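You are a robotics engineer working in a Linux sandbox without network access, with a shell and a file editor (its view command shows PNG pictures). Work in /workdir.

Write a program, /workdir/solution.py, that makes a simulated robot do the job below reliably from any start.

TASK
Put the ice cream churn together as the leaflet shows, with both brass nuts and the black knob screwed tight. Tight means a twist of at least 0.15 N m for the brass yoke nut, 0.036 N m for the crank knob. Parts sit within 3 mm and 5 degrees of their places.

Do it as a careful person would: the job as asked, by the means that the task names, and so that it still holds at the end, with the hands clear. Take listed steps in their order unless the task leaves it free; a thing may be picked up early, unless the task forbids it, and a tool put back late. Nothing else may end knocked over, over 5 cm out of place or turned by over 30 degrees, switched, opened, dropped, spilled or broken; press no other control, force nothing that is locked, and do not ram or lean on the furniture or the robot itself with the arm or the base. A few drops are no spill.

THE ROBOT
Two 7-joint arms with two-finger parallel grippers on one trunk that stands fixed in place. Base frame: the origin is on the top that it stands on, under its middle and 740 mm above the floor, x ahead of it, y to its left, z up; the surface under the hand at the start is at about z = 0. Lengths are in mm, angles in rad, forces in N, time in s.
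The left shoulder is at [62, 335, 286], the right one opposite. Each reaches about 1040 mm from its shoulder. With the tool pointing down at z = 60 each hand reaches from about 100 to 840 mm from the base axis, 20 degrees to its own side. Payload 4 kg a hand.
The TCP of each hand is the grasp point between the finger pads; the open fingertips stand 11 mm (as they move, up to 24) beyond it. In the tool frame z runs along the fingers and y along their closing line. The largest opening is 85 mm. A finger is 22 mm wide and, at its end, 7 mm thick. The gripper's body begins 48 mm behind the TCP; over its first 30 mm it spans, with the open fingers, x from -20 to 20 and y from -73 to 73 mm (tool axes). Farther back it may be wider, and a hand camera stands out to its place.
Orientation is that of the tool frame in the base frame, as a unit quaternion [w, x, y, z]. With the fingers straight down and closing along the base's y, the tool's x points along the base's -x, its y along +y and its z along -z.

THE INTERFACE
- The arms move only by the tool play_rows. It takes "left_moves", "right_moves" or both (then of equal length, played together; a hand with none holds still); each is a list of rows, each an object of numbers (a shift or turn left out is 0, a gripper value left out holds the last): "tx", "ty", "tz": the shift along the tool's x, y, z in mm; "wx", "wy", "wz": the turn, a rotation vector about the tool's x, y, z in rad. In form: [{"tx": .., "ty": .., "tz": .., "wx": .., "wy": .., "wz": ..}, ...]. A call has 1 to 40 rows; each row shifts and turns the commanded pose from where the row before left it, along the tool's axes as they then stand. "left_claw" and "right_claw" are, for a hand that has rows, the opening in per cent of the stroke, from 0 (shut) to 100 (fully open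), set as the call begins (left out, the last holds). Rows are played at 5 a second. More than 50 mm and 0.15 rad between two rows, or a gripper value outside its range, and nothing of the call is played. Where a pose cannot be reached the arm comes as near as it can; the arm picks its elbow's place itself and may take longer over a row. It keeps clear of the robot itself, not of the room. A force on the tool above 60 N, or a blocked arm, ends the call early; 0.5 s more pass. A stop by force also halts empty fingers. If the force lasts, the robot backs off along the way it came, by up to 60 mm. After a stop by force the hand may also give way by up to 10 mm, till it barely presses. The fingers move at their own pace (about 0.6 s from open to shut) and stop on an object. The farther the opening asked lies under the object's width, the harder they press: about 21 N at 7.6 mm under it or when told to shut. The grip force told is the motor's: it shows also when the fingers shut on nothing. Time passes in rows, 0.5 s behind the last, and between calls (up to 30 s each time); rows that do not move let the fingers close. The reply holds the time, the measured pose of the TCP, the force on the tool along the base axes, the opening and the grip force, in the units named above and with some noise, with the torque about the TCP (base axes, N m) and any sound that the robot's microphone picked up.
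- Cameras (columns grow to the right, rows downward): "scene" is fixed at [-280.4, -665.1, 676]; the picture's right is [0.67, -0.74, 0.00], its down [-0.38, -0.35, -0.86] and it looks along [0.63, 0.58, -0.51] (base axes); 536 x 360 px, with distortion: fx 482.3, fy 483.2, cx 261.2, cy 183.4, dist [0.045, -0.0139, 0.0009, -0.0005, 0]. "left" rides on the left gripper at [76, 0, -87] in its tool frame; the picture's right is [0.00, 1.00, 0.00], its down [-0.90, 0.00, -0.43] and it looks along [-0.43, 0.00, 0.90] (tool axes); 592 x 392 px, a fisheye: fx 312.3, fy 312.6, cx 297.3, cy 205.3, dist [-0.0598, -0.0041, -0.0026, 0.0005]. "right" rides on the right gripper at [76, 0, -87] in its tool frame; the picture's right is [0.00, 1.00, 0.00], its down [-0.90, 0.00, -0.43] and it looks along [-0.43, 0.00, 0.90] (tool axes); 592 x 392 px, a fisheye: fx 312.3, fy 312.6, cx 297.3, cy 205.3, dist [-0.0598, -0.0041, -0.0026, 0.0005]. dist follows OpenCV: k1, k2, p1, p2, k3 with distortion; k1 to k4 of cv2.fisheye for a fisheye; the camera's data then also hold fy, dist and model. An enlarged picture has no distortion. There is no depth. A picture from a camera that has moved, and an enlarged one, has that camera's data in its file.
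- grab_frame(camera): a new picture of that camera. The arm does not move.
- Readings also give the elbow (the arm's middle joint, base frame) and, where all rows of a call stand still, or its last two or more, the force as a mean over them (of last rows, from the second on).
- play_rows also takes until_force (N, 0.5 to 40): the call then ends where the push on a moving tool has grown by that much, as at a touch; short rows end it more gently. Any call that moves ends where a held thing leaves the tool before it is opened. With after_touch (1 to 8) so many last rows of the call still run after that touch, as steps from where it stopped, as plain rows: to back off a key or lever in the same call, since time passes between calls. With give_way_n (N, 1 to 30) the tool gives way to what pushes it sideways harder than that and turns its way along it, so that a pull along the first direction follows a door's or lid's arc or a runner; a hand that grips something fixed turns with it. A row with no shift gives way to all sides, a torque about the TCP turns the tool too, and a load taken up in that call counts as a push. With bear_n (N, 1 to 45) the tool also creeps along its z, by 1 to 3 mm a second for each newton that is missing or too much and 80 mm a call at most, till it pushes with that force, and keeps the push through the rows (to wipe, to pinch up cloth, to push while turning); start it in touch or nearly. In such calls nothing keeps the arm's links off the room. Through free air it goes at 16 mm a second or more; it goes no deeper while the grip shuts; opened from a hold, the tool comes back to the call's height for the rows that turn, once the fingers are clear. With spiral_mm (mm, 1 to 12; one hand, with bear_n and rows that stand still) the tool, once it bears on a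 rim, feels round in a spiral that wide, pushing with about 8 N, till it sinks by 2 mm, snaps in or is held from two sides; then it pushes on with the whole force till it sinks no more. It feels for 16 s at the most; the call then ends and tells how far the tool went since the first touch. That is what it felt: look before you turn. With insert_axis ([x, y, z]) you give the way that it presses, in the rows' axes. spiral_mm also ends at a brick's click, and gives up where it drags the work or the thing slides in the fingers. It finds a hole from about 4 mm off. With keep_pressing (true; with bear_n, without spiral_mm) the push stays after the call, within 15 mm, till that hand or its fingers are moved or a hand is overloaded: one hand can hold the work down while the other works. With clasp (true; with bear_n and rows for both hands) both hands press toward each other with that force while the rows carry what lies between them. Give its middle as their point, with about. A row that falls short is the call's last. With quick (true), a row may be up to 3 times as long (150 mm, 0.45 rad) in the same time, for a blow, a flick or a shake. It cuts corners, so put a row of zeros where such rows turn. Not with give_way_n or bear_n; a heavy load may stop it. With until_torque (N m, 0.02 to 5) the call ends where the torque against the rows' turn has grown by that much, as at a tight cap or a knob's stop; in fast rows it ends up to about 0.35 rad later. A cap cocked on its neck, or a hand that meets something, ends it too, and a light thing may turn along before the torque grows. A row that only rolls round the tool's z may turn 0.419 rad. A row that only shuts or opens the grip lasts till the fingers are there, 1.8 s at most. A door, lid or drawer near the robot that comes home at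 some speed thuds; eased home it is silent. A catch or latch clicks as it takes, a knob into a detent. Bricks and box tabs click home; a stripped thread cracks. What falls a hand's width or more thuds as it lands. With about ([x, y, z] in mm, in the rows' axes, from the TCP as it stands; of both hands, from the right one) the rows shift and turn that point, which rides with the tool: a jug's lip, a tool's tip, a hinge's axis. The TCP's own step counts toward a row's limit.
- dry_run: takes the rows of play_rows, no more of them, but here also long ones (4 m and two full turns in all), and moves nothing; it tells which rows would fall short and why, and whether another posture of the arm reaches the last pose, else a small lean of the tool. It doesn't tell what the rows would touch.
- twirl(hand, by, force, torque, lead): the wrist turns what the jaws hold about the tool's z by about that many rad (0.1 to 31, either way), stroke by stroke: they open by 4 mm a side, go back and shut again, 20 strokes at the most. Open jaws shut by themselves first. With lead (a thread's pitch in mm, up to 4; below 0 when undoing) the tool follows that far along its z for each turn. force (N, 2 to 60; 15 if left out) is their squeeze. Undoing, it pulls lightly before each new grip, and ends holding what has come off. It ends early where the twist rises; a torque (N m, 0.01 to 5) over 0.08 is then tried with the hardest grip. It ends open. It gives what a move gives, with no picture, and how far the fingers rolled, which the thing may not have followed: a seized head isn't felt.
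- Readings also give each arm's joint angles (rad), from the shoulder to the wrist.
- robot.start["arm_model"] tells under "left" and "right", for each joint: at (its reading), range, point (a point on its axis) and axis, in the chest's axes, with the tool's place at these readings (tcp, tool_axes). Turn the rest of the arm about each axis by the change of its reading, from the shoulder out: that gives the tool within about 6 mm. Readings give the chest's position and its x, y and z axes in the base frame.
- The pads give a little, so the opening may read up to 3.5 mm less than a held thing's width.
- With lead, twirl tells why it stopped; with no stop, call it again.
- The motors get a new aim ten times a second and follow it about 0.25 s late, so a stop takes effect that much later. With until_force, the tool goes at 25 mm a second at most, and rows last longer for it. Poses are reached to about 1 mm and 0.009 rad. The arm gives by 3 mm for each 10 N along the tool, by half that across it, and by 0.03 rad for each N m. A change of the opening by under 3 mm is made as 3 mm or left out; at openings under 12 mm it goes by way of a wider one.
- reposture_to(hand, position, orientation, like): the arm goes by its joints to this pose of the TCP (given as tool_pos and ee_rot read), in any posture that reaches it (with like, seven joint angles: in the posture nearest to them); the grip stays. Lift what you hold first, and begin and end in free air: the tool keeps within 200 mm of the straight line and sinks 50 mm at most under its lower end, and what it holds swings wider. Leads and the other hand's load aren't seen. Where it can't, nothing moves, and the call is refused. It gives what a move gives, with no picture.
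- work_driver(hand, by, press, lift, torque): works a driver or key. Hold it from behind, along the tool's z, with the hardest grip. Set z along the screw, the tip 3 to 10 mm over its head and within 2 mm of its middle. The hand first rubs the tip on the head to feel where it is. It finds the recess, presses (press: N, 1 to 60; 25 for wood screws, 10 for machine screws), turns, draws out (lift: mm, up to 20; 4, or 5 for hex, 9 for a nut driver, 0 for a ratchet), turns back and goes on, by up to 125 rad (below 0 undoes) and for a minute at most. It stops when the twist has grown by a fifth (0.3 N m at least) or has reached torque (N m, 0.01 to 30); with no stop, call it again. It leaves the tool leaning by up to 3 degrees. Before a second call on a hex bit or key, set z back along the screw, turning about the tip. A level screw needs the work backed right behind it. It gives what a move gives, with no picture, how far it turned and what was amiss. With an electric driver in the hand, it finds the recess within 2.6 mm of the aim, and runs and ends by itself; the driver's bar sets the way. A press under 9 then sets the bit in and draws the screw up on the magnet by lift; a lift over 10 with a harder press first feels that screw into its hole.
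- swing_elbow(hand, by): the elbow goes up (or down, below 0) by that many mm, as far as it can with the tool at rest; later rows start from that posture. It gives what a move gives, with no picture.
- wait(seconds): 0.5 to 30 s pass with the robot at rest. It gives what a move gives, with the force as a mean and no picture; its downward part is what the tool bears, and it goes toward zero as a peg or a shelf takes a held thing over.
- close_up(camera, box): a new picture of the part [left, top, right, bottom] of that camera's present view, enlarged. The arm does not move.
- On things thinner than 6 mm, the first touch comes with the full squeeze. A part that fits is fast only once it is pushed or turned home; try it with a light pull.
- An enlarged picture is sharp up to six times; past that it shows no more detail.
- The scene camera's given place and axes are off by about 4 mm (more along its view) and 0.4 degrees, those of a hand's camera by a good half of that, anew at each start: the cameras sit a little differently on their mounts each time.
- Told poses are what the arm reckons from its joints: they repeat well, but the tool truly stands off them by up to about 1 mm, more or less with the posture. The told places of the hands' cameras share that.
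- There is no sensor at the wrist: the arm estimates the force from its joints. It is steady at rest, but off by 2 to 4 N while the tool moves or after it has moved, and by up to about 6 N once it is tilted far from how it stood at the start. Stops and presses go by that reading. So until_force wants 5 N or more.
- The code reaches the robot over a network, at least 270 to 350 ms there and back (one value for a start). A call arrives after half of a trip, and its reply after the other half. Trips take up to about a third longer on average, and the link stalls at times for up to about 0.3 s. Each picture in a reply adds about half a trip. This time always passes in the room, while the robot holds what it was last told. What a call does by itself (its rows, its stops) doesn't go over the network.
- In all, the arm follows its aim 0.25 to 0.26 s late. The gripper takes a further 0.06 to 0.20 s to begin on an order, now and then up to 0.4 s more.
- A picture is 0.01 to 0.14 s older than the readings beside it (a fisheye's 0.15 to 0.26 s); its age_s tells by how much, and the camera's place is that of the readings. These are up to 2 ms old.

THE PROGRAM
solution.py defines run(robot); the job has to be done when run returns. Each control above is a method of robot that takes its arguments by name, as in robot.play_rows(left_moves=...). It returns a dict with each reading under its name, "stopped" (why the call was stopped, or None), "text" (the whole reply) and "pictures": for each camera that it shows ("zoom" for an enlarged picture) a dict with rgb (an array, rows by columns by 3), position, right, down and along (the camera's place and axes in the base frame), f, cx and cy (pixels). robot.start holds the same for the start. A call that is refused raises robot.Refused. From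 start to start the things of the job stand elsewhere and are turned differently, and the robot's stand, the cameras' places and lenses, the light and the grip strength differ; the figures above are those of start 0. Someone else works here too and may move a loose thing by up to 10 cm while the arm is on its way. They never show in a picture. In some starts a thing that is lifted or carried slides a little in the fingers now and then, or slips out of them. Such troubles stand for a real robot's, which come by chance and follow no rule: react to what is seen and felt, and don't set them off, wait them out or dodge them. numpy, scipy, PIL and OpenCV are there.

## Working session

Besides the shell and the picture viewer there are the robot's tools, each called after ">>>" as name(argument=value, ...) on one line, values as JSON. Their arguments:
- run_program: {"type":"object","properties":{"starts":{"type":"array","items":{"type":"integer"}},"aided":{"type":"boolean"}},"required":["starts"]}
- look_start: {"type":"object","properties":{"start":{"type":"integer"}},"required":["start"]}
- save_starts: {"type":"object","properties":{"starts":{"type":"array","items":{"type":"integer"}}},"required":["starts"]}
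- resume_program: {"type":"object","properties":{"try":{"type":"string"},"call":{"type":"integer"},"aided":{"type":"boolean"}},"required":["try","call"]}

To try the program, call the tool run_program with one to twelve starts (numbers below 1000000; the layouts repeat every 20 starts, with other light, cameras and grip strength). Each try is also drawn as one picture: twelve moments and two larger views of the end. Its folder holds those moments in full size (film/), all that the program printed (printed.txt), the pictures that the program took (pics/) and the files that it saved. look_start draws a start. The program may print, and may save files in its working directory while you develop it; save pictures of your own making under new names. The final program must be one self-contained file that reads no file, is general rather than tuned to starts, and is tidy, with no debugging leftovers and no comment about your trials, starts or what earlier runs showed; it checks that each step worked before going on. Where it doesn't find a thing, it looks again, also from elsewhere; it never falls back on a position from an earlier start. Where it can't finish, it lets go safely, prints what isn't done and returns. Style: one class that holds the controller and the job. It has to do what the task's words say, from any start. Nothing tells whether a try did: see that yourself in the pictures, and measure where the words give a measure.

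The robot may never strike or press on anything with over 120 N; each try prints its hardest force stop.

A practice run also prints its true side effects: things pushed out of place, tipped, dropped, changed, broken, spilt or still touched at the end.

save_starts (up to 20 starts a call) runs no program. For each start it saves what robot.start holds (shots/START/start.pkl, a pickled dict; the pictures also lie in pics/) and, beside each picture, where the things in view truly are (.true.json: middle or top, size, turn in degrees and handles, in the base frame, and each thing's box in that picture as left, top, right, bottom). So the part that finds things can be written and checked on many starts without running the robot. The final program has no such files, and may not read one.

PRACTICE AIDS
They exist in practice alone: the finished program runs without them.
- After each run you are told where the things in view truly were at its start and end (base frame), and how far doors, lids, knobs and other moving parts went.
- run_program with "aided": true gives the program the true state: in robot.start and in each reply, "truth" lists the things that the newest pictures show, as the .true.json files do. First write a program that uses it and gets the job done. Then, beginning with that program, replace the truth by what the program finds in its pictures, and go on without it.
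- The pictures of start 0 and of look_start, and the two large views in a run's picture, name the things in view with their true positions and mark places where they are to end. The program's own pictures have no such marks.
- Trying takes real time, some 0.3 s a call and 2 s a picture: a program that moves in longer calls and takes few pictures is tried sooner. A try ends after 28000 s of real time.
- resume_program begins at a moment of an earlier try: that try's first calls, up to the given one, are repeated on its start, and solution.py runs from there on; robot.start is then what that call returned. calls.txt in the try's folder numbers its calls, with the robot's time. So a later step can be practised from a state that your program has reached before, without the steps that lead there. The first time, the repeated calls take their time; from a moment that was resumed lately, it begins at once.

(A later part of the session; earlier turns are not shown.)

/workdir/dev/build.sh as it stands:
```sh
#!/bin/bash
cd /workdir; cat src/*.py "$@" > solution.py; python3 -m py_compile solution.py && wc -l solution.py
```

```bash
cd /workdir; dev/build.sh dev/inst.py; sed -n 1,420p src/f_job.py
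```

```text
1957 solution.py
# ---------------------------------------------------------------- the job

ORDER = ("can", "dasher", "cover", "yoke", *NUTS, "crank", "knob")

# For each part: the height of its foot when it is put in place, and when it first meets the churn.
SEATS = {"can": (14, 144), "dasher": (18, 144), "cover": (116, 183), "yoke": (124, 164),
         NUTS[0]: (136, 144), NUTS[1]: (136, 144), "crank": (159, 183), "knob": (175.3, 183)}
SCREWED_DOWN = {NUTS[0]: 129.5, NUTS[1]: 129.5, "knob": 171.2}
LEVEL_DOUBT = (0.003, 0.003, 0.1, 3, 3, 0.7)
FINE = (2, 1.2, 0.7, 0.4, 0.25, 0.25)


class ChurnBuilder:
    """Drives the robot and does the job. A step that goes wrong raises RuntimeError and is tried anew."""

    def __init__(self, robot):
        self.robot, self.state = robot, robot.start
        self.arms, self.cameras = {}, {}
        for hand in HANDS:
            picture = robot.start["pictures"][hand]
            self.arms[hand] = arm_layout(robot.start["arm_model"][hand], robot.start["chest position"])
            self.cameras[hand] = Record(lens=make_view(picture, None), offset=np.eye(4),
                                        mount=inverse(self.tool(hand)) @ told_pose(picture))
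        self.things = catalogue()
        self.pillars = robot_shape([arm.shoulder for arm in self.arms.values()]).cloud
        self.stud, self.stud_sides = stud_shape(), {}
        self.mounted = []
        self.load = self.holder = None
        self.parked = set()
        self.surveys = 0

    # ------------------------------------------------------------ the arms

    def call(self, name, **arguments):
        reply = getattr(self.robot, name)(**arguments)
        if "clock" in reply:
            self.state = reply
        return reply

    def tool(self, hand):
        w, x, y, z = self.state[hand + "_ee_rot"]
        return frame(*Rotation.from_quat([x, y, z, w]).as_matrix().T, self.state[hand + "_tool_pos"])

    def opening(self, hand):
        return self.state[hand + "_gripper_width"]

    def joints(self, hand):
        return np.array(self.state[hand + "_joint angles"])

    def carries(self, hand):
        return self.load is not None and self.load.hand == hand

    def free_hands(self):
        return [hand for hand in HANDS if not self.carries(hand) and hand != self.holder]

    def play(self, hand, rows, opening=None, **options):
        """Plays rows. Tells whether a touch ended them."""
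        if opening is not None:
            options[hand + "_claw"] = float(np.clip(100 * opening / WIDE_OPEN, 0, 100))
        self.parked.discard(hand)
        for first in range(0, len(rows), 40):
            reply = self.call("play_rows", **{hand + "_moves": rows[first:first + 40]}, **options)
            short = "out of reach" in reply["text"]
            if reply["stopped"] or short:
                break
        self.check_load(hand, reply["stopped"])
        if short or reply["stopped"] and not options.keys() & {"until_force", "bear_n"}:
            raise RuntimeError(f"the {hand} arm stopped short: {reply['stopped'] or 'out of reach'}")
        return bool(reply["stopped"])

    def check_load(self, hand, stopped):
        if self.carries(hand):
            if stopped:
                self.call("wait", seconds=0.5)
            if self.opening(hand) < self.load.site.width - 5:
                name, self.load = self.load.name, None
                raise RuntimeError(f"the {name} slipped out of the fingers")

    def move(self, hand, *goals, step=45, **options):
        """Goes in straight lines through the goals."""
        poses = [self.tool(hand)]
        for goal in goals:
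            if not np.allclose(goal, poses[-1], atol=1e-3):
                poses += between(poses[-1], goal, step)
        return len(poses) > 1 and self.play(hand, rows_through(poses), **options)

    def roll(self, hand, angle, **options):
        count = int(abs(angle) / 0.41) + 1
        self.play(hand, [{"wz": float(angle / count)}] * count, **options)

    def set_fingers(self, hand, opening):
        self.play(hand, [{}], opening)

    def feel_down(self, hand, *goals):
        """Goes slowly through the goals, on a way that should be free."""
        if self.move(hand, *goals, until_force=12):
            self.move(hand, shift(0, 0, 8) @ self.tool(hand))
            raise RuntimeError(f"the {hand} hand met something on its way")

    def others(self, *skipped):
        """The things whose places are known, but for the boards and those skipped."""
        return [(item.body, item.pose, 0.5) for name, item in self.things.items()
                if item.pose is not None and name not in (*BOARDS, *skipped)]

    def boards(self):
        return [self.things[name].pose for name in BOARDS if self.things[name].pose is not None]

    def scene(self, *skipped, extra=()):
        clouds = [apply(pose, body.cloud) for body, pose, _ in self.others(*skipped)]
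        cloud = np.vstack([self.pillars, *extra, *clouds])
        return Record(cloud=cloud, columns=cloud.T.astype(np.float32, "C"), tree=cKDTree(cloud), boards=self.boards())

    def cargo(self, name, held):
        cloud = self.things[name].body.cloud
        return apply(held, cloud[::len(cloud) // 400 + 1])

    def effort(self, hand, tools):
        """What it costs a hand to go to each of these poses."""
        tools = np.asarray(tools)
        swing = np.array([angle_between(self.tool(hand), tool) for tool in tools])
        far = np.abs(tools[:, 1, 3] - self.arms[hand].shoulder[1]) / 400
        return strain(self.arms[hand], tools) + 0.15 * swing + far + 0.7 * (hand in self.parked)

    def can_follow(self, hand, poses):
        rows = rows_through([self.tool(hand), *poses])
        return "would fall short" not in self.call("dry_run", **{hand + "_moves": rows})["text"]

    def travel(self, plan, may_swing=True):
        """Takes a hand up, across and down to the plan's goal, if from there it can go on through
        the poses that the plan holds under `then`, and up again."""
        hand, scene = plan.hand, self.scene()
        load = self.cargo(self.load.name, self.load.held) if self.carries(hand) else None
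        width = self.opening(hand) if plan.opening is None else plan.opening
        exits = ways_out(scene, self.tool(hand), self.opening(hand), load)[1]
        room, entries = ways_out(scene, plan.goal, width, load)
        if room < -1:
            return False
        onward = [*plan.then, *(shift(0, 0, 80) @ pose for pose in plan.then[-1:])]

        def winding(path):
            roll = sum(row["wz"] for row in rows_through(path))
            return max(abs(self.joints(hand)[6] + self.arms[hand].senses[6] * roll), 2) + 0.1 * abs(roll)

        for out, back in product(exits, entries):
            paths = [way_across(scene, out[-1], back[-1], width, load, long_way) for long_way in (False, True)]
            for path in sorted(filter(None, paths), key=winding):
                if self.can_follow(hand, [*out[1:], *path[:-1:3], path[-1], *back[::-1], *onward]):
                    self.move(hand, *out, path[0], step=25)
                    self.move(hand, *path[1:], opening=plan.opening, step=45 if load is None else 23)
                    return self.descend(plan, back)
        up, over = (raised(paths[-1][-1], CEILING + 120, width, load) for paths in (exits, entries))
        return (may_swing and self.swing(hand, [*exits[-1], up], [over, *entries[-1][::-1], *onward])
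                and self.descend(plan, entries[-1]))

    def descend(self, plan, way_out):
        """Follows a way out backwards, feeling for anything in the way."""
        self.move(plan.hand, way_out[-1])
        if plan.opening is not None and abs(self.opening(plan.hand) - plan.opening) > 2.5:
            self.set_fingers(plan.hand, plan.opening)
        if not np.allclose(way_out[-1], plan.goal):
            self.feel_down(plan.hand, *way_out[-2::-1])
        return True

    def swing(self, hand, rise, path):
        """Lifts a hand, and takes it by its joints to the start of a path, in a posture that suits all of that."""
        joints, room = postures(self.arms[hand], path)
        room = room.min(0) * (np.abs(np.diff(joints, axis=0)).max((0, 2)) < 3)
        if room.max() <= 0 or not self.can_follow(hand, rise[1:]):
            return False
        self.move(hand, *rise, step=25)
        change = np.abs(joints[0] - self.joints(hand)).sum(-1)
        like = joints[0, (0.1 * change - 4 * np.minimum(room, 0.5) + 100 * (room <= 0)).argmin()]
        return self.reposture(hand, path[0], like) and self.can_follow(hand, path[1:])

    def reposture(self, hand, goal, like):
        x, y, z, w = Rotation.from_matrix(goal[:3, :3]).as_quat().tolist()
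        try:
            self.call("reposture_to", hand=hand, position=goal[:3, 3].tolist(), orientation=[w, x, y, z],
                      like=like.tolist())
        except self.robot.Refused:
            return False
        self.check_load(hand, self.state["stopped"])
        return norm(self.tool(hand)[:3, 3] - goal[:3, 3]) < 5

    def park(self, hand):
        """Takes a hand out of the way, to its own side, and there unwinds the arm's rolling joints."""
        if hand in self.parked or hand == self.holder:
            return
        side = np.sign(self.arms[hand].shoulder[1])
        for place, yaw in product(((300, 560, 390), (420, 520, 420)), (-150, 150, 90, -90)):
            goal = pointing_down(np.multiply(place, (1, side, 1)), side * yaw * DEG)
            if self.travel(Record(hand=hand, goal=goal, then=(), opening=None if self.carries(hand) else WIDE_OPEN)):
                plain = min(postures(self.arms[hand], [goal])[0][0], key=lambda joints: norm(joints[:6:2]))
                for _ in range(3):
                    if norm((plain - self.joints(hand))[:6:2]) > 1:
                        self.reposture(hand, goal, plain)
                self.parked.add(hand)
                return
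        raise RuntimeError(f"the {hand} hand finds no way aside")

    def reach_first(self, plans, tries=10):
        """Travels to the goal of the first plan that works out, with the other hand out of the way."""
        failed = []
        for _, plan in plans:
            if any(plan.hand == other.hand and angle_between(plan.goal, other.goal) < 0.4
                   and norm(plan.goal[:3, 3] - other.goal[:3, 3]) < 130 for other in failed):
                continue
            self.park(HANDS[plan.hand == HANDS[0]])
            if self.travel(plan, may_swing=not self.carries(plan.hand)):
                return plan
            failed.append(plan)
            if len(failed) == tries:
                break
        for plan in failed:
            if self.carries(plan.hand) and self.travel(plan):
                return plan
        return None

    # ------------------------------------------------------------ looking

    def picture(self, hand, centre, radius=None, settle=True):
        """A hand camera's enlarged view of a ball, or a wide one round its centre."""
        if settle:
            self.call("wait", seconds=0.5)
        camera, tool = self.cameras[hand], self.tool(hand)
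        camera.lens.pose = tool @ camera.mount @ camera.offset
        size = np.array(camera.lens.image.shape[1::-1])
        half = 135
        if radius is not None:
            span = np.arcsin(min(1, radius / norm(centre - camera.lens.pose[:3, 3])))
            half = np.clip(camera.lens.focal[0] * span, 50, 170)
        middle = np.clip(project(camera.lens, np.array([centre], float))[0], half, size - half)
        box = [int(edge) for edge in (*(middle - half), *(middle + half))]
        picture = self.call("close_up", camera=hand, box=box)["pictures"]["zoom"]
        fingers = hand_shape(hand_boxes(self.opening(hand))[:5])
        view = make_view(picture, told_pose(picture) @ camera.offset, [(fingers, tool, 0.5)])
        view.told, view.hand = told_pose(picture), hand
        return view

    def face(self, eye, target, hands=None, yaws=range(0, 360, 30)):
        """Brings the camera of a free hand to the eye point, facing the target. Gives that hand."""
        scene, options = self.scene(), []
        sight = unit(np.subtract(target, eye))
        for hand in hands or self.free_hands():
            for yaw, pitch in product(yaws, (-15, 0, 15, 30, 45)):
                tool = pointing_down((0, 0, 0), yaw * DEG, pitch * DEG)
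                x, y, z = sight @ tool[:3, :3]
                ahead, aside = np.arctan2(-x, z) / DEG, np.arcsin(y) / DEG
                if 0 < ahead < 33 and abs(aside) < 20:
                    tool[:3, 3] = eye - apply(tool, self.cameras[hand].mount[:3, 3])
                    cost = (abs(ahead - 16) + abs(aside)) / 35 + abs(pitch) / 60 + self.effort(hand, [tool])[0]
                    options.append((cost, Record(hand=hand, goal=tool, then=(), opening=WIDE_OPEN)))
        plans = cheapest_first(options, lambda plan: crowding(clearance(scene, plan.goal, WIDE_OPEN) - 5))
        plan = self.reach_first(plans, 4)
        return plan and plan.hand

    def survey(self):
        """Wide views of the whole table, from other places each time."""
        rows = ((300, 440), (480, 230), (350, 560))[self.surveys % 3]
        self.surveys += 1
        views = []
        for k, y in enumerate(range(-380, 541, 80)):
            spot = np.array([rows[k % 2], y, 0.0])
            if hand := self.face(spot + 448 * Z, spot):
                views.append(self.picture(hand, spot))
        if len(views) < 2:
            raise RuntimeError("the hands cannot get a view of the table")
        return views

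    def set_up(self):
        """Finds the pail, learns from it how the cameras sit, and finds everything else."""
        self.clear_hands()
        views = self.survey()
        self.take_stock(views, ("pail", "leaflet"))
        pail = self.things["pail"]
        if pail.pose is None:
            raise RuntimeError("the pail is not to be seen")
        for hand in sorted(HANDS, key=self.parked.__contains__):
            centre, round_views = apply(pail.pose, (0, 0, 100)), []
            for yaw in (45, 135, 225, 315):
                if self.face(centre - 76 * compass(yaw * DEG) + 265 * Z, centre, [hand], [yaw]):
                    round_views.append(self.picture(hand, centre, 115))
            pose, offset = calibrate(pail.body, with_lugs(pail.pose, round_views), round_views)
            if len(round_views) < 3 or agreement(pail.body, pose, round_views)[0] < 0.6:
                raise RuntimeError("the pail is not where it was")
            self.cameras[hand].offset = offset
            self.note("pail", pose)
        for view in views:
            view.pose = view.told @ self.cameras[view.hand].offset
        self.things["leaflet"].pose = None
        self.take_stock(views, list(self.things)[1:])

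    def loose_things(self):
        return [name for name in self.things if name not in self.mounted and not (self.load and self.load.name == name)]

    def note(self, name, pose):
        """Notes a thing's pose. What is mounted goes along with a pail that has moved."""
        item = self.things[name]
        if name == "pail":
            if pose is None:
                return
            old = pose if item.pose is None else item.pose
            pose = upright(pose[:3, 3] * (1, 1, 0), heading(old) + wrap(heading(pose) - heading(old), np.pi))
            step = pose @ inverse(old)
            if norm(pose[:3, 3] - old[:3, 3]) + 90 * abs(heading(step)) > 3:
                for part in self.mounted:
                    self.things[part].pose = step @ self.things[part].pose
        item.pose = pose

    def still_there(self, name, views):
        """Whether the views leave no doubt that a thing is where it was, or hardly show that place."""
        item, others = self.things[name], self.others(name)
        views = [view for view in views if in_picture(view, project(view, apply(item.pose, [item.body.centre])), 30)[0]
                 and len(visible_edges(item.body, item.pose, view, others)) > 25]
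        if len(views) < 2:
            return True
        start = with_lugs(item.pose, views) if name == "pail" and "yoke" not in self.mounted else item.pose
        pose = fit(item.body, start, views, (0.05, 0.05, 0.1, 3, 3, 2) if item.grips else LEVEL_DOUBT, others)
        if agreement(item.body, pose, views, others)[0] < 0.3:
            return False
        if name == "pail":
            self.note(name, pose)
        return True

    def take_stock(self, views, names):
        """Searches the views for those of the things that are not where they were. Gives these."""
        gone = [name for name in names if self.things[name].pose is None or not self.still_there(name, views)]
        volume = edge_volume(views) if gone else None
        for name in gone:
            self.note(name, None)
        for name in gone:
            item, others = self.things[name], self.others(name, *(self.mounted if name == "pail" else ()))
            if name in BOARDS:
                others += [(item.body, pose, 0.5) for pose in self.boards()]
            pose, score = search(volume, views, item, others, self.boards() if item.grips else ())
            if name == "pail" and score:
                pose = fit(item.body, with_lugs(pose, views), views, LEVEL_DOUBT, others)
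            self.note(name, pose if score > 0.48 else None)
        return gone

    def look_round(self, name):
        """Close and wide views of a thing from three sides."""
        item, others = self.things[name], self.others(name)
        centre, close, wide = apply(item.pose, item.body.centre), [], []
        top = centre + Z * (apply(item.pose, item.body.corners)[:, 2].max() - centre[2])
        for side in (90, 180, 270, 0, 135, 315, 225, 45):
            eye = centre + 75 * compass(side * DEG) + Z * max(345 - centre[2], 2.2 * item.body.radius)
            if any(hidden(body.solids, apply(inverse(pose), [top]), apply(inverse(pose), eye), 0)[0]
                   for body, pose, _ in others if name not in self.mounted):
                continue
            if hand := self.face(eye, centre):
                close.append(self.picture(hand, centre, item.body.radius + 12))
                wide.append(self.picture(hand, centre, settle=False))
            if len(close) == 3:
                break
        return close, wide

    def inspect(self, name):
        """Measures a thing's pose from close by, and sees whether its neighbours are still there.
        Tells whether it was where it was thought to be."""
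        item = self.things[name]
        close, wide = self.look_round(name)
        if len(close) < 2:
            item.ruled_out, item.pose = [item.pose], None
            return False
        neighbours = [other for other in self.loose_things() if other != name and self.things[other].pose is not None
                      and (other == "pail" or self.things[other].grips)]
        if not all([self.still_there(other, wide) for other in neighbours]):
            self.take_stock(self.survey(), self.loose_things())
            return False
        pose, score = self.measure(name, close)
        if score > 0.38:
            self.note(name, pose)
            if name == "can" and name not in self.mounted:
                self.find_mouth(close)
            return True
        item.ruled_out = [item.pose]
        if name in self.mounted:
            self.mounted.remove(name)
        item.pose = None
        self.take_stock(wide, [name])
        return False

    def find_mouth(self, views):
        """Tells the can's ends apart: their outlines are alike, but the closed one looks plain."""
        can, others = self.things["can"], self.others("can")
        disc = np.vstack([circle(radius, 108, sides=24) for radius in (6, 12, 17, 21)])
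        ways = sorted((can.pose, can.pose @ turn(X * np.pi, 54 * Z)), key=lambda pose: pose[0, 2] - 3 * pose[2, 2])
        for pose, other in (ways, ways[::-1]):
            if pose[2, 2] < 0.8:
                end = apply(pose, 108 * Z)
                hand = self.face(end + 220 * pose[:3, 2] + 300 * Z, end)
                views = [self.picture(hand, end, 80)] if hand else []
            contrasts = [contrast(view, apply(fit(can.body, pose, [view], (0.01, 0.01, 0.01, 2, 2, 1), others), disc), others)
                         for view in views]
            if any(contrasts):
                can.pose = pose if max(contrasts) > 0.14 else other
                return

    def measure(self, name, views):
        """A part's pose in the views and how well it fits them; level if that fits as well."""
        item, others = self.things[name], self.others(name)
        spins = range(0, 360, 15) if name == "crank" and name in self.mounted else (0,)
        poses = [fit(item.body, item.pose @ turn(Z * spin * DEG), views, (0.15, 0.15, 0.15, 4, 4, 4), others)
                 for spin in spins]
        score, pose = max(((agreement(item.body, pose, views, others)[0], pose) for pose in poses),
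                          key=lambda entry: entry[0])
        if abs(pose[2, 2]) > 0.97:
            level = turn(swing_between(pose[:3, 2], Z * pose[2, 2]), apply(pose, item.body.centre)) @ pose
            level = fit(item.body, level, views, (0.002, 0.002, 0.1, 3, 3, 3), others)
            if agreement(item.body, level, views, others)[0] > score - 0.02:
                pose = level
        foot = apply(pose, item.body.corners)[:, 2].min()
        floor = BOARD_TOP if foot > BOARD_TOP / 2 + 1 else 0
        if abs(foot - floor) < 4 and name not in self.mounted:
            pose = shift(0, 0, floor - foot) @ pose
        return pose, score

    def locate(self, name):
        """Makes sure where a part is, searching the table for it if need be."""
```

```bash
cd /workdir; sed -n 420,840p src/f_job.py
```

```text
        """Makes sure where a part is, searching the table for it if need be."""
        item = self.things[name]
        for _ in range(4):
            if item.pose is None:
                self.take_stock(self.survey(), self.loose_things())
            if item.pose is not None and self.inspect(name):
                item.ruled_out = []
                return
        raise RuntimeError(f"the {name} is not to be found")

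    def look_in_hand(self):
        """Measures how the load sits in the fingers. Gives how far it is from what was thought, in mm."""
        load, body = self.load, self.things[self.load.name].body
        before = self.tool(load.hand) @ load.held
        view = self.picture(load.hand, apply(before, body.centre), body.radius + 8)
        tool, others = self.tool(load.hand), self.others()
        before = tool @ load.held
        closing, axis = tool[:3, 1], before[:3, 2]
        across = unit(np.cross(closing, axis))
        pads = frame(across, closing, np.cross(across, closing), apply(tool, Z * (fingertip(load.site.width) - 8)))
        middle = apply(before, body.centre)
        best = fit(body, before, [view], doubt_about(pads, (0.015, 0.04, 0.1, 2, 0.4, 2), middle), others, FINE)
        best_score = agreement(body, best, [view], others)[0] + 0.04
        doubt = doubt_about(pads, (0.08, 0.08, 0.1, 2, 0.6, 2), middle)
        slides = [(cant, pitch, 0, 0, 0) for cant, pitch in product((0, -0.2, 0.2), (0, -0.15, 0.15, -0.3, 0.3))]
        slides += [(0, 0, 0, x, z) for x, z in product((0, -4, 4), (-8, -4, 3))] + [(0, 0, spin, 0, 0) for spin in (-0.2, 0.2)]
        for *angles, x, z in slides:
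            start = pads @ shift(x, 0, z) @ turn(angles) @ inverse(pads) @ before
            pose = fit(body, start, [view], doubt, others, FINE)
            score = agreement(body, pose, [view], others)[0]
            if score > best_score:
                best, best_score = pose, score
        load.held = inverse(tool) @ best
        return norm(apply(best, body.corners) - apply(before, body.corners)).max()

    # ------------------------------------------------------------ taking and putting

    def pick(self, name):
        """Takes hold of a part. Tells whether it can be mounted in that grip."""
        item = self.things[name]
        for hand in HANDS:
            if np.abs(self.joints(hand)[:6:2]).max() > 2:
                self.park(hand)
        plan = self.reach_first(self.pick_plans(name))
        if plan is None:
            raise RuntimeError(f"no hand can get at the {name}")
        hand, others = plan.hand, self.others(name)
        view = self.picture(hand, apply(item.pose, item.body.centre), item.body.radius + 8)
        pose = fit(item.body, item.pose, [view], (0.01, 0.01, 0.05, 2, 2, 0.4), others)
        if agreement(item.body, pose, [view], others)[0] < 0.3:
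            raise RuntimeError(f"the {name} is no longer where it was")
        self.move(hand, pose @ plan.grasp.tool @ shift(0, 0, -RUN_UP + 8))
        self.feel_down(hand, pose @ plan.grasp.tool)
        self.set_fingers(hand, 0)
        if not -4.5 < self.opening(hand) - plan.grasp.site.width < 3:
            self.let_go(hand, plan.opening)
            raise RuntimeError(f"the fingers did not shut on the {name} as they should")
        self.load = Record(hand=hand, name=name, site=plan.grasp.site, held=inverse(plan.grasp.tool), origin=pose)
        item.pose = None
        if name in self.mounted:
            self.mounted.remove(name)
        return plan.direct

    def pick_plans(self, name):
        item, scene = self.things[name], self.scene(name)
        sides, options, seat_costs = list(approaches(item)), [], {}
        for hand in HANDS if sides else ():
            for side, effort in zip(sides, self.effort(hand, [side.tool for side in sides])):
                options.append((side.cost + effort + 9, Record(hand=hand, side=side, direct=False)))
                if side.site.last and abs(side.pitch) < 31 * DEG:
                    options.append((side.cost + effort + 4 * abs(side.pitch), Record(hand=hand, side=side, direct=True)))

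        def further_cost(plan):
            grasp = plan.grasp = plan.side.grasp = plan.side.grasp or best_grasp(scene, item, plan.side)
            if grasp.cost == np.inf:
                return np.inf
            tool, held = item.pose @ grasp.tool, inverse(grasp.tool)
            plan.goal, plan.then, plan.opening = tool @ shift(0, 0, -RUN_UP), [tool], grasp.opening
            if not plan.direct:
                return grasp.cost + min((cost for cost, pose in set_down_poses(item.body, held)
                                         if lowest(pose @ grasp.tool, grasp.site.width) > 2), default=np.inf)
            key = plan.hand, (grasp.tool if grasp.site.ways else grasp.place).tobytes()
            if key not in seat_costs:
                seat_costs[key] = next(self.seat_plans(plan.hand, name, grasp.site, held, scene), (np.inf,))[0]
            return grasp.cost + seat_costs[key]

        return cheapest_first(options, further_cost)

    def let_go(self, hand, opening):
        """Opens the fingers and draws them back."""
        if self.carries(hand):
            self.things[self.load.name].pose = self.tool(hand) @ self.load.held
            self.load = None
        self.set_fingers(hand, opening)
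        self.move(hand, self.tool(hand) @ shift(0, 0, -RUN_UP), step=20)

    def set_down(self):
        """Stands the load on a free spot, upright if this grip allows, so that it can be taken anew."""
        load, item, scene = self.load, self.things[self.load.name], self.scene()
        hand, opening = load.hand, load.site.width + SPARE
        spots = np.array(list(product(range(220, 461, 40), range(-440, 481, 40), (0.0,))))
        footprint = np.vstack([circle(radius, 0, sides=12) for radius in (1, 16, min(item.body.radius, 50) + 5)])
        floors = ground(scene.boards, spots[:, None] + footprint)
        room = cKDTree(scene.cloud[:, :2]).query(spots[:, :2])[0]
        free = (np.ptp(floors, axis=1) == 0) & (room > 60)
        options = []

        def plan_for(tool):
            return Record(hand=hand, goal=shift(0, 0, 25) @ tool, then=[tool, tool @ shift(0, 0, -RUN_UP)], opening=None)

        for cost, pose in set_down_poses(item.body, load.held):
            for spot, floor, gap in zip(spots[free], floors[free, 0], room[free]):
                spot = spot + Z * floor
                again = min(strain(arm, [pointing_down(spot + 40 * Z, np.pi)])[0] for arm in self.arms.values())
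                tools = [upright(spot, yaw * DEG) @ pose @ inverse(load.held) for yaw in range(0, 360, 30)]
                handy = max(0, 130 - gap) / 40 + again + norm(spot[:2] - self.tool(hand)[:2, 3]) / 400
                efforts = self.effort(hand, tools)
                options += [(cost + handy + effort, plan_for(tool)) for tool, effort in zip(tools, efforts)]
        cargo = self.cargo(load.name, load.held)
        plans = cheapest_first(options, lambda plan: crowding(min(
            clearance(scene, plan.goal, opening, cargo), *(clearance(scene, tool, opening) for tool in plan.then)) - 10))
        plan = self.reach_first(plans, 24) or self.reach_first([(0, plan_for(load.origin @ inverse(load.held)))])
        if plan is None:
            raise RuntimeError(f"there is no place to put the {load.name} down")
        wanted = plan.then[0] @ load.held
        self.look_in_hand()
        tool = wanted @ inverse(load.held)
        self.move(hand, shift(0, 0, 15) @ tool)
        self.move(hand, shift(0, 0, -6) @ tool, until_force=5)
        self.let_go(hand, opening)
        item.pose = wanted

    def seat(self, name):
        """The pose in which a part goes in, and the turns about its axis that do as well."""
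        pail, height = self.things["pail"].pose, SEATS[name][0]
        turns = np.arange(0, 360, {"yoke": 180, "crank": 90}.get(name, 15)) * DEG
        if name in NUTS:
            return pail @ shift(self.stud_sides[name] * STUD_X, 0, height), turns
        if name in ("can", "yoke"):
            return pail @ shift(0, 0, height), turns
        support = self.things["can" if name in ("dasher", "cover") else "dasher"].pose
        place = apply(support, Z * (108 if name in ("dasher", "cover") else DASHER_TOP - 8))
        return upright((*place[:2], height), heading(support)), turns

    def seat_plans(self, hand, name, site, held, scene):
        seat, turns = self.seat(name)
        tools = [seat @ turn(Z * angle) @ inverse(held) for angle in turns]
        hover = shift(0, 0, SEATS[name][1] + 20 - SEATS[name][0])
        costs = self.effort(hand, tools) + strain(self.arms[hand], [hover @ tool for tool in tools])
        cargo, opening = self.cargo(name, held), site.width + SPARE
        options = [(cost, Record(hand=hand, goal=hover @ tool, opening=None, turn=angle,
                                 then=[hover @ tool @ shift(0, 45, 0), hover @ tool @ shift(0, -45, 0), tool]))
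                   for cost, tool, angle in zip(costs, tools, turns)]
        return cheapest_first(options, lambda plan: crowding(min(
            *(clearance(scene, pose, site.width, cargo) for pose in plan.then[:2]),
            *(clearance(scene, plan.then[2] @ shift(0, 0, back), opening) for back in (0, -RUN_UP)))))

    def sight_seat(self, name):
        """Measures, past the load, what it goes on to. Gives its seat and where it first engages."""
        hand, hover = self.load.hand, self.tool(self.load.hand)
        supports = {"can": ["pail"], "dasher": ["can"], "cover": ["can", "dasher"], "yoke": ["pail", "dasher"],
                    "crank": ["dasher"], "knob": ["dasher"]}.get(name, [])
        height, radius = {"can": (110, 115), "dasher": (122, 60), "cover": (150, 55), "yoke": (135, 115),
                          "crank": (170, 24), "knob": (175, 24)}.get(name, (138, 24))
        centre, views = np.array([*self.seat(name)[0][:2, 3], height]), []
        for side in (45, -45):
            self.move(hand, hover @ shift(0, side, 0))
            views.append(self.picture(hand, centre, radius))
            views[-1].blockers.append((self.things[name].body, self.tool(hand) @ self.load.held, 1.5))
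        self.move(hand, hover)
        scores = []
        for support in supports:
            item, others = self.things[support], self.others(support)
            starts = [item.pose @ turn(Z * spin * DEG) for spin in ((0, 22, -22, 45) if name == "crank" else (0,))]
            doubt = (0.01, 0.01, 0.2, 3, 3, 0.7) if support == "dasher" else LEVEL_DOUBT
            poses = [fit(item.body, start, views, doubt, others) for start in starts]
            score, pose = max(((agreement(item.body, pose, views, others)[0], pose) for pose in poses),
                              key=lambda entry: entry[0])
            scores.append(score)
            if score > 0.3:
                self.note(support, pose)
        seat = self.seat(name)[0]
        if name in NUTS:
            others = self.others("pail")
            stud = fit(self.stud, upright(seat[:3, 3] * (1, 1, 0)), views, (0.002, 0.002, 0.01, 2, 2, 1), others)
            scores.append(agreement(self.stud, stud, views, others)[0])
            seat[:2, 3] = apply(stud, Z * STUD_TOP)[:2]
        if scores[0] < 0.3:
            self.take_stock(self.survey(), self.loose_things())
            raise RuntimeError(f"the place for the {name} is not where it was")
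        entry = apply(self.things["dasher"].pose, Z * DASHER_TOP) if name in ("cover", "yoke") else seat[:3, 3]
        return seat, entry

    def insert(self, name):
        """Brings the load to its seat on the churn and lets go of it there."""
        load = self.load
        plan = self.reach_first(self.seat_plans(load.hand, name, load.site, load.held, self.scene()))
        if plan is None:
            self.set_down()
            raise RuntimeError(f"the {name} cannot be mounted in this grip")
        hand, (height, meets) = load.hand, SEATS[name]
        seat, entry = self.sight_seat(name)
        seat = seat @ turn(Z * plan.turn)

        def tool_at(place, z):
            return upright((*place[:2], z), heading(seat)) @ inverse(load.held)

        for _ in range(3):
            change = self.look_in_hand()
            self.move(hand, tool_at(entry, meets + 16))
            if change < 4:
                break
        touched = self.move(hand, tool_at(entry, meets - 6), tool_at(seat[:3, 3], (height + meets) / 2 + 3 * (meets - height > 20)),
                            tool_at(seat[:3, 3], height - 6), until_force=7)
        if touched and self.load_height() > height + 3:
            down = (-Z @ self.tool(hand)[:3, :3]).tolist()
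            self.play(hand, [{}] * 2, bear_n=6, spiral_mm=3, insert_axis=down)
            if self.load_height() > height + 3:
                self.move(hand, shift(0, 0, height - 6 - self.load_height()) @ self.tool(hand), until_force=7)
        if not touched or abs(self.load_height() - height) > 3.5:
            self.move(hand, shift(0, 0, meets + 20 - self.load_height()) @ self.tool(hand), step=25)
            self.set_down()
            raise RuntimeError(f"the {name} did not go home")
        self.let_go(hand, load.site.width + SPARE)
        self.things[name].pose = seat
        self.mounted.append(name)

    def load_height(self):
        return (self.tool(self.load.hand) @ self.load.held)[2, 3]

    def in_place(self, name):
        """Whether a part, as last measured, sits where it belongs."""
        pose = inverse(self.things["pail"].pose) @ self.things[name].pose
        off = norm(pose[:2, 3] - (self.stud_sides.get(name, 0) * STUD_X, 0))
        low, high = SCREWED_DOWN.get(name, SEATS[name][0]), SEATS[name][0]
        slack, slant = {"can": (2.2, 3), "dasher": (5, 4), "yoke": (3, 3)}.get(name, (4, 10))
        if name == "yoke":
            off = max(off, STUD_X * abs(pose[1, 0]))
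        return off < slack and lean(pose) < slant * DEG and low - 3.5 < pose[2, 3] < high + 3.5

    def mount(self, name):
        """One attempt to get a part into its place; it ends with the part seen there."""
        for _ in range(5):
            if self.load is None:
                self.locate(name)
                if name in NUTS and name not in self.stud_sides:
                    nearer = np.sign(apply(inverse(self.things["pail"].pose), self.things[name].pose[:3, 3])[0])
                    self.stud_sides[name] = -sum(self.stud_sides.values()) or nearer
                if self.in_place(name):
                    if name not in self.mounted:
                        self.mounted.append(name)
                    return
                if not self.pick(name):
                    self.set_down()
                    continue
            self.insert(name)
        raise RuntimeError(f"the {name} does not stay in its place")

    # ------------------------------------------------------------ screwing

    def stand_over(self, place, yaws, sweeps, opening, scene, hands=HANDS):
        """Brings a hand upright to the place, at a yaw from which it can roll through one of the sweeps."""
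        options = []
        for hand, yaw, (rank, sweep) in product(hands, yaws, enumerate(sweeps)):
            tool = pointing_down(place, yaw)
            arc = [tool @ turn(Z * angle) for angle in np.linspace(0, sweep, int(abs(sweep) / 0.6) + 2)[1:]]
            joints, room = postures(self.arms[hand], [tool, *arc])
            smooth = np.abs(np.diff(joints, axis=0)).max((0, 2)) < 3
            cost = self.effort(hand, [tool])[0] + 4 * max(0, 0.45 - (room.min(0) * smooth).max()) + 2 * rank
            options.append((cost, Record(hand=hand, goal=tool, then=arc, opening=opening, sweep=sweep)))
        plan = self.reach_first(cheapest_first(options, lambda plan: crowding(
            min(clearance(scene, tool, opening) for tool in (plan.goal, *plan.then)))), 16)
        if plan is None:
            raise RuntimeError("no hand has room to turn there")
        return plan

    def spin_down(self, name, angle):
        """Runs a nut down its stud by twisting shut fingertips on its top: the yoke leaves no room to grip and turn."""
        top = apply(self.things[name].pose, 17 * Z)
        plan = self.stand_over(top + Z * (fingertip(0) + 6), np.arange(0, 360, 30) * DEG, (4.7, 3.1, 1.6), 0, self.scene(name))
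        start = plan.goal
        for _ in range(round(angle / plan.sweep)):
            if not self.move(plan.hand, shift(0, 0, -13) @ start, until_force=5):
                raise RuntimeError(f"the fingertips missed the {name}")
            start = shift(0, 0, self.tool(plan.hand)[2, 3] + 4 - start[2, 3]) @ start
            self.roll(plan.hand, plan.sweep, bear_n=6)
            rolled = (heading(inverse(start) @ self.tool(plan.hand)) + 0.5) % (2 * np.pi) - 0.5
            self.move(plan.hand, start @ turn(Z * rolled))
            self.roll(plan.hand, -rolled)
        self.things[name].pose[2, 3] = np.clip(start[2, 3] - 4 - fingertip(0) - 17, SCREWED_DOWN[name], SEATS[name][0])

    def twist(self, hand, tries, start=None, **arguments):
        """Turns what is between the fingers, each time from the start pose if one is given.
        Tells whether it resisted with the torque asked twice running."""
        stops = 0
        for _ in range(tries):
            stops = stops + 1 if "rose to the torque" in self.call("twirl", hand=hand, **arguments)["text"] else 0
            if start is not None:
                self.move(hand, start)
            if stops == 2:
                break
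        return stops == 2

    def tighten_nut(self, name):
        item = self.things[name]
        for torque in (0.25, 0.23, 0.21, 0.2):
            if item.pose[2, 3] > SCREWED_DOWN[name] + 2 or torque < 0.23:
                self.spin_down(name, 52 if item.pose[2, 3] > SCREWED_DOWN[name] + 4 else 14)
            place = apply(item.pose, Z * (5 + fingertip(27)))
            yaws = heading(self.things["pail"].pose) + np.array([15, 195]) * DEG
            plan = self.stand_over(place, yaws, (0.65,), 38, self.scene(name, "yoke", "pail"))
            tight = self.twist(plan.hand, 7, plan.goal, by=0.5, torque=torque, lead=1)
            self.let_go(plan.hand, 38)
            if tight:
                return
        raise RuntimeError(f"the {name} does not come tight")

    def holder_plans(self, axis):
        """Ways to lay shut fingers in the handle's path, from the side, clear of a hand that turns the knob."""
        turner = hand_shape(hand_boxes(36), 12).cloud
        swept = [apply(pointing_down(axis + 36 * Z, yaw * DEG), turner) for yaw in range(0, 360, 20)]
        scene, options = self.scene(extra=swept), []
        for hand, side, slope, way in product(HANDS, np.arange(0, 360, 15) * DEG, (15, 25), (1, -1)):
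            inward, along = -unit(compass(side) + np.tan(slope * DEG) * Z), way * np.cross(Z, compass(side))
            path = np.array([*axis[:2], 187]) + CRANK_REACH * compass(side)
            tool = frame(np.cross(along, inward), along, inward, path - (fingertip(0) - 10) * inward)
            plan = Record(hand=hand, goal=tool @ shift(0, 0, -RUN_UP), then=[tool], opening=0)
            options.append((self.effort(hand, [tool])[0], plan))
        return cheapest_first(options, lambda plan: crowding(
            min(clearance(scene, tool, 0) for tool in (plan.goal, *plan.then))))

    def tighten_knob(self):
        """One hand stops the crank's handle while the other screws the knob down."""
        knob = self.things["knob"].pose[:3, 3]
        stop = self.reach_first(self.holder_plans(knob), 16)
        if stop is None:
            raise RuntimeError("no hand can stop the crank")
        self.feel_down(stop.hand, stop.then[0])
        self.holder = stop.hand
        try:
            plan = self.stand_over(knob + Z * (12 + fingertip(26)), np.arange(0, 360, 30) * DEG, (2.0,), 36,
                                   self.scene("knob"), self.free_hands())
            tight = self.twist(plan.hand, 12, by=25, torque=0.15, lead=0.8)
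            self.let_go(plan.hand, 36)
            self.park(plan.hand)
        finally:
            self.holder = None
        self.let_go(stop.hand, 0)
        if not tight:
            raise RuntimeError("the knob does not come tight")

    def tighten(self, name):
        """One attempt to screw a nut or the knob tight; it ends with the part seen screwed down."""
        self.mount(name)
        if name in NUTS:
            self.tighten_nut(name)
        else:
            self.tighten_knob()
        self.things[name].pose[2, 3] = SCREWED_DOWN[name]
        self.locate(name)
        if not self.in_place(name) or self.things[name].pose[2, 3] > SCREWED_DOWN[name] + 2.5:
            raise RuntimeError(f"the {name} is not down on its seat")

    def set_crank(self):
        """Turns the crank by its knob till it stands across the yoke, as in the leaflet."""
        for _ in range(5):
            self.locate("crank")
            crank, knob = self.things["crank"], self.things["knob"].pose[:3, 3]
            angle = wrap(heading(crank.pose) - heading(self.things["pail"].pose) - np.pi / 2 - 1.2, np.pi) + 1.2
            if abs(angle) < 2 * DEG:
                return
            plan = self.stand_over(knob + Z * (14 + fingertip(26)), np.arange(0, 360, 30) * DEG, (angle,), 34,
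                                   self.scene("knob", "crank"))
            self.set_fingers(plan.hand, 0)
            self.roll(plan.hand, angle)
            crank.pose = crank.pose @ turn(-Z * angle)
            self.let_go(plan.hand, 34)
        raise RuntimeError("the crank does not stay across the yoke")

    # ------------------------------------------------------------ the whole

    def persist(self, step, *arguments, attempts=5):
        """Tries a step till it works. Tells whether it did."""
        for attempt in range(attempts):
            try:
                if attempt in (2, 4):
                    self.clear_hands()
                step(*arguments)
                return True
            except (RuntimeError, self.robot.Refused) as trouble:
                print(f"Setback: {trouble}.")
        return False

    def clear_hands(self):
        if self.load is not None:
            self.set_down()
        for hand in HANDS:
            self.park(hand)

    def build(self):
        steps = [("find the parts", self.set_up, ())]
        for name in (*ORDER[:6], NUTS[0], *ORDER[6:]):
            screwed = name in SCREWED_DOWN
            steps.append((f"{'screw on' if screwed else 'mount'} the {name}", self.tighten if screwed else self.mount, (name,)))
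        steps.append(("set the crank across the yoke", self.set_crank, ()))
        while steps and self.persist(steps[0][1], *steps[0][2]):
            print(f"Done: {steps.pop(0)[0]}.")
        self.persist(self.clear_hands, attempts=3)
        print("Not done: " + "; ".join(step[0] for step in steps) + "." if steps else "The churn is put together.")


def run(robot):
    ChurnBuilder(robot).build()
```

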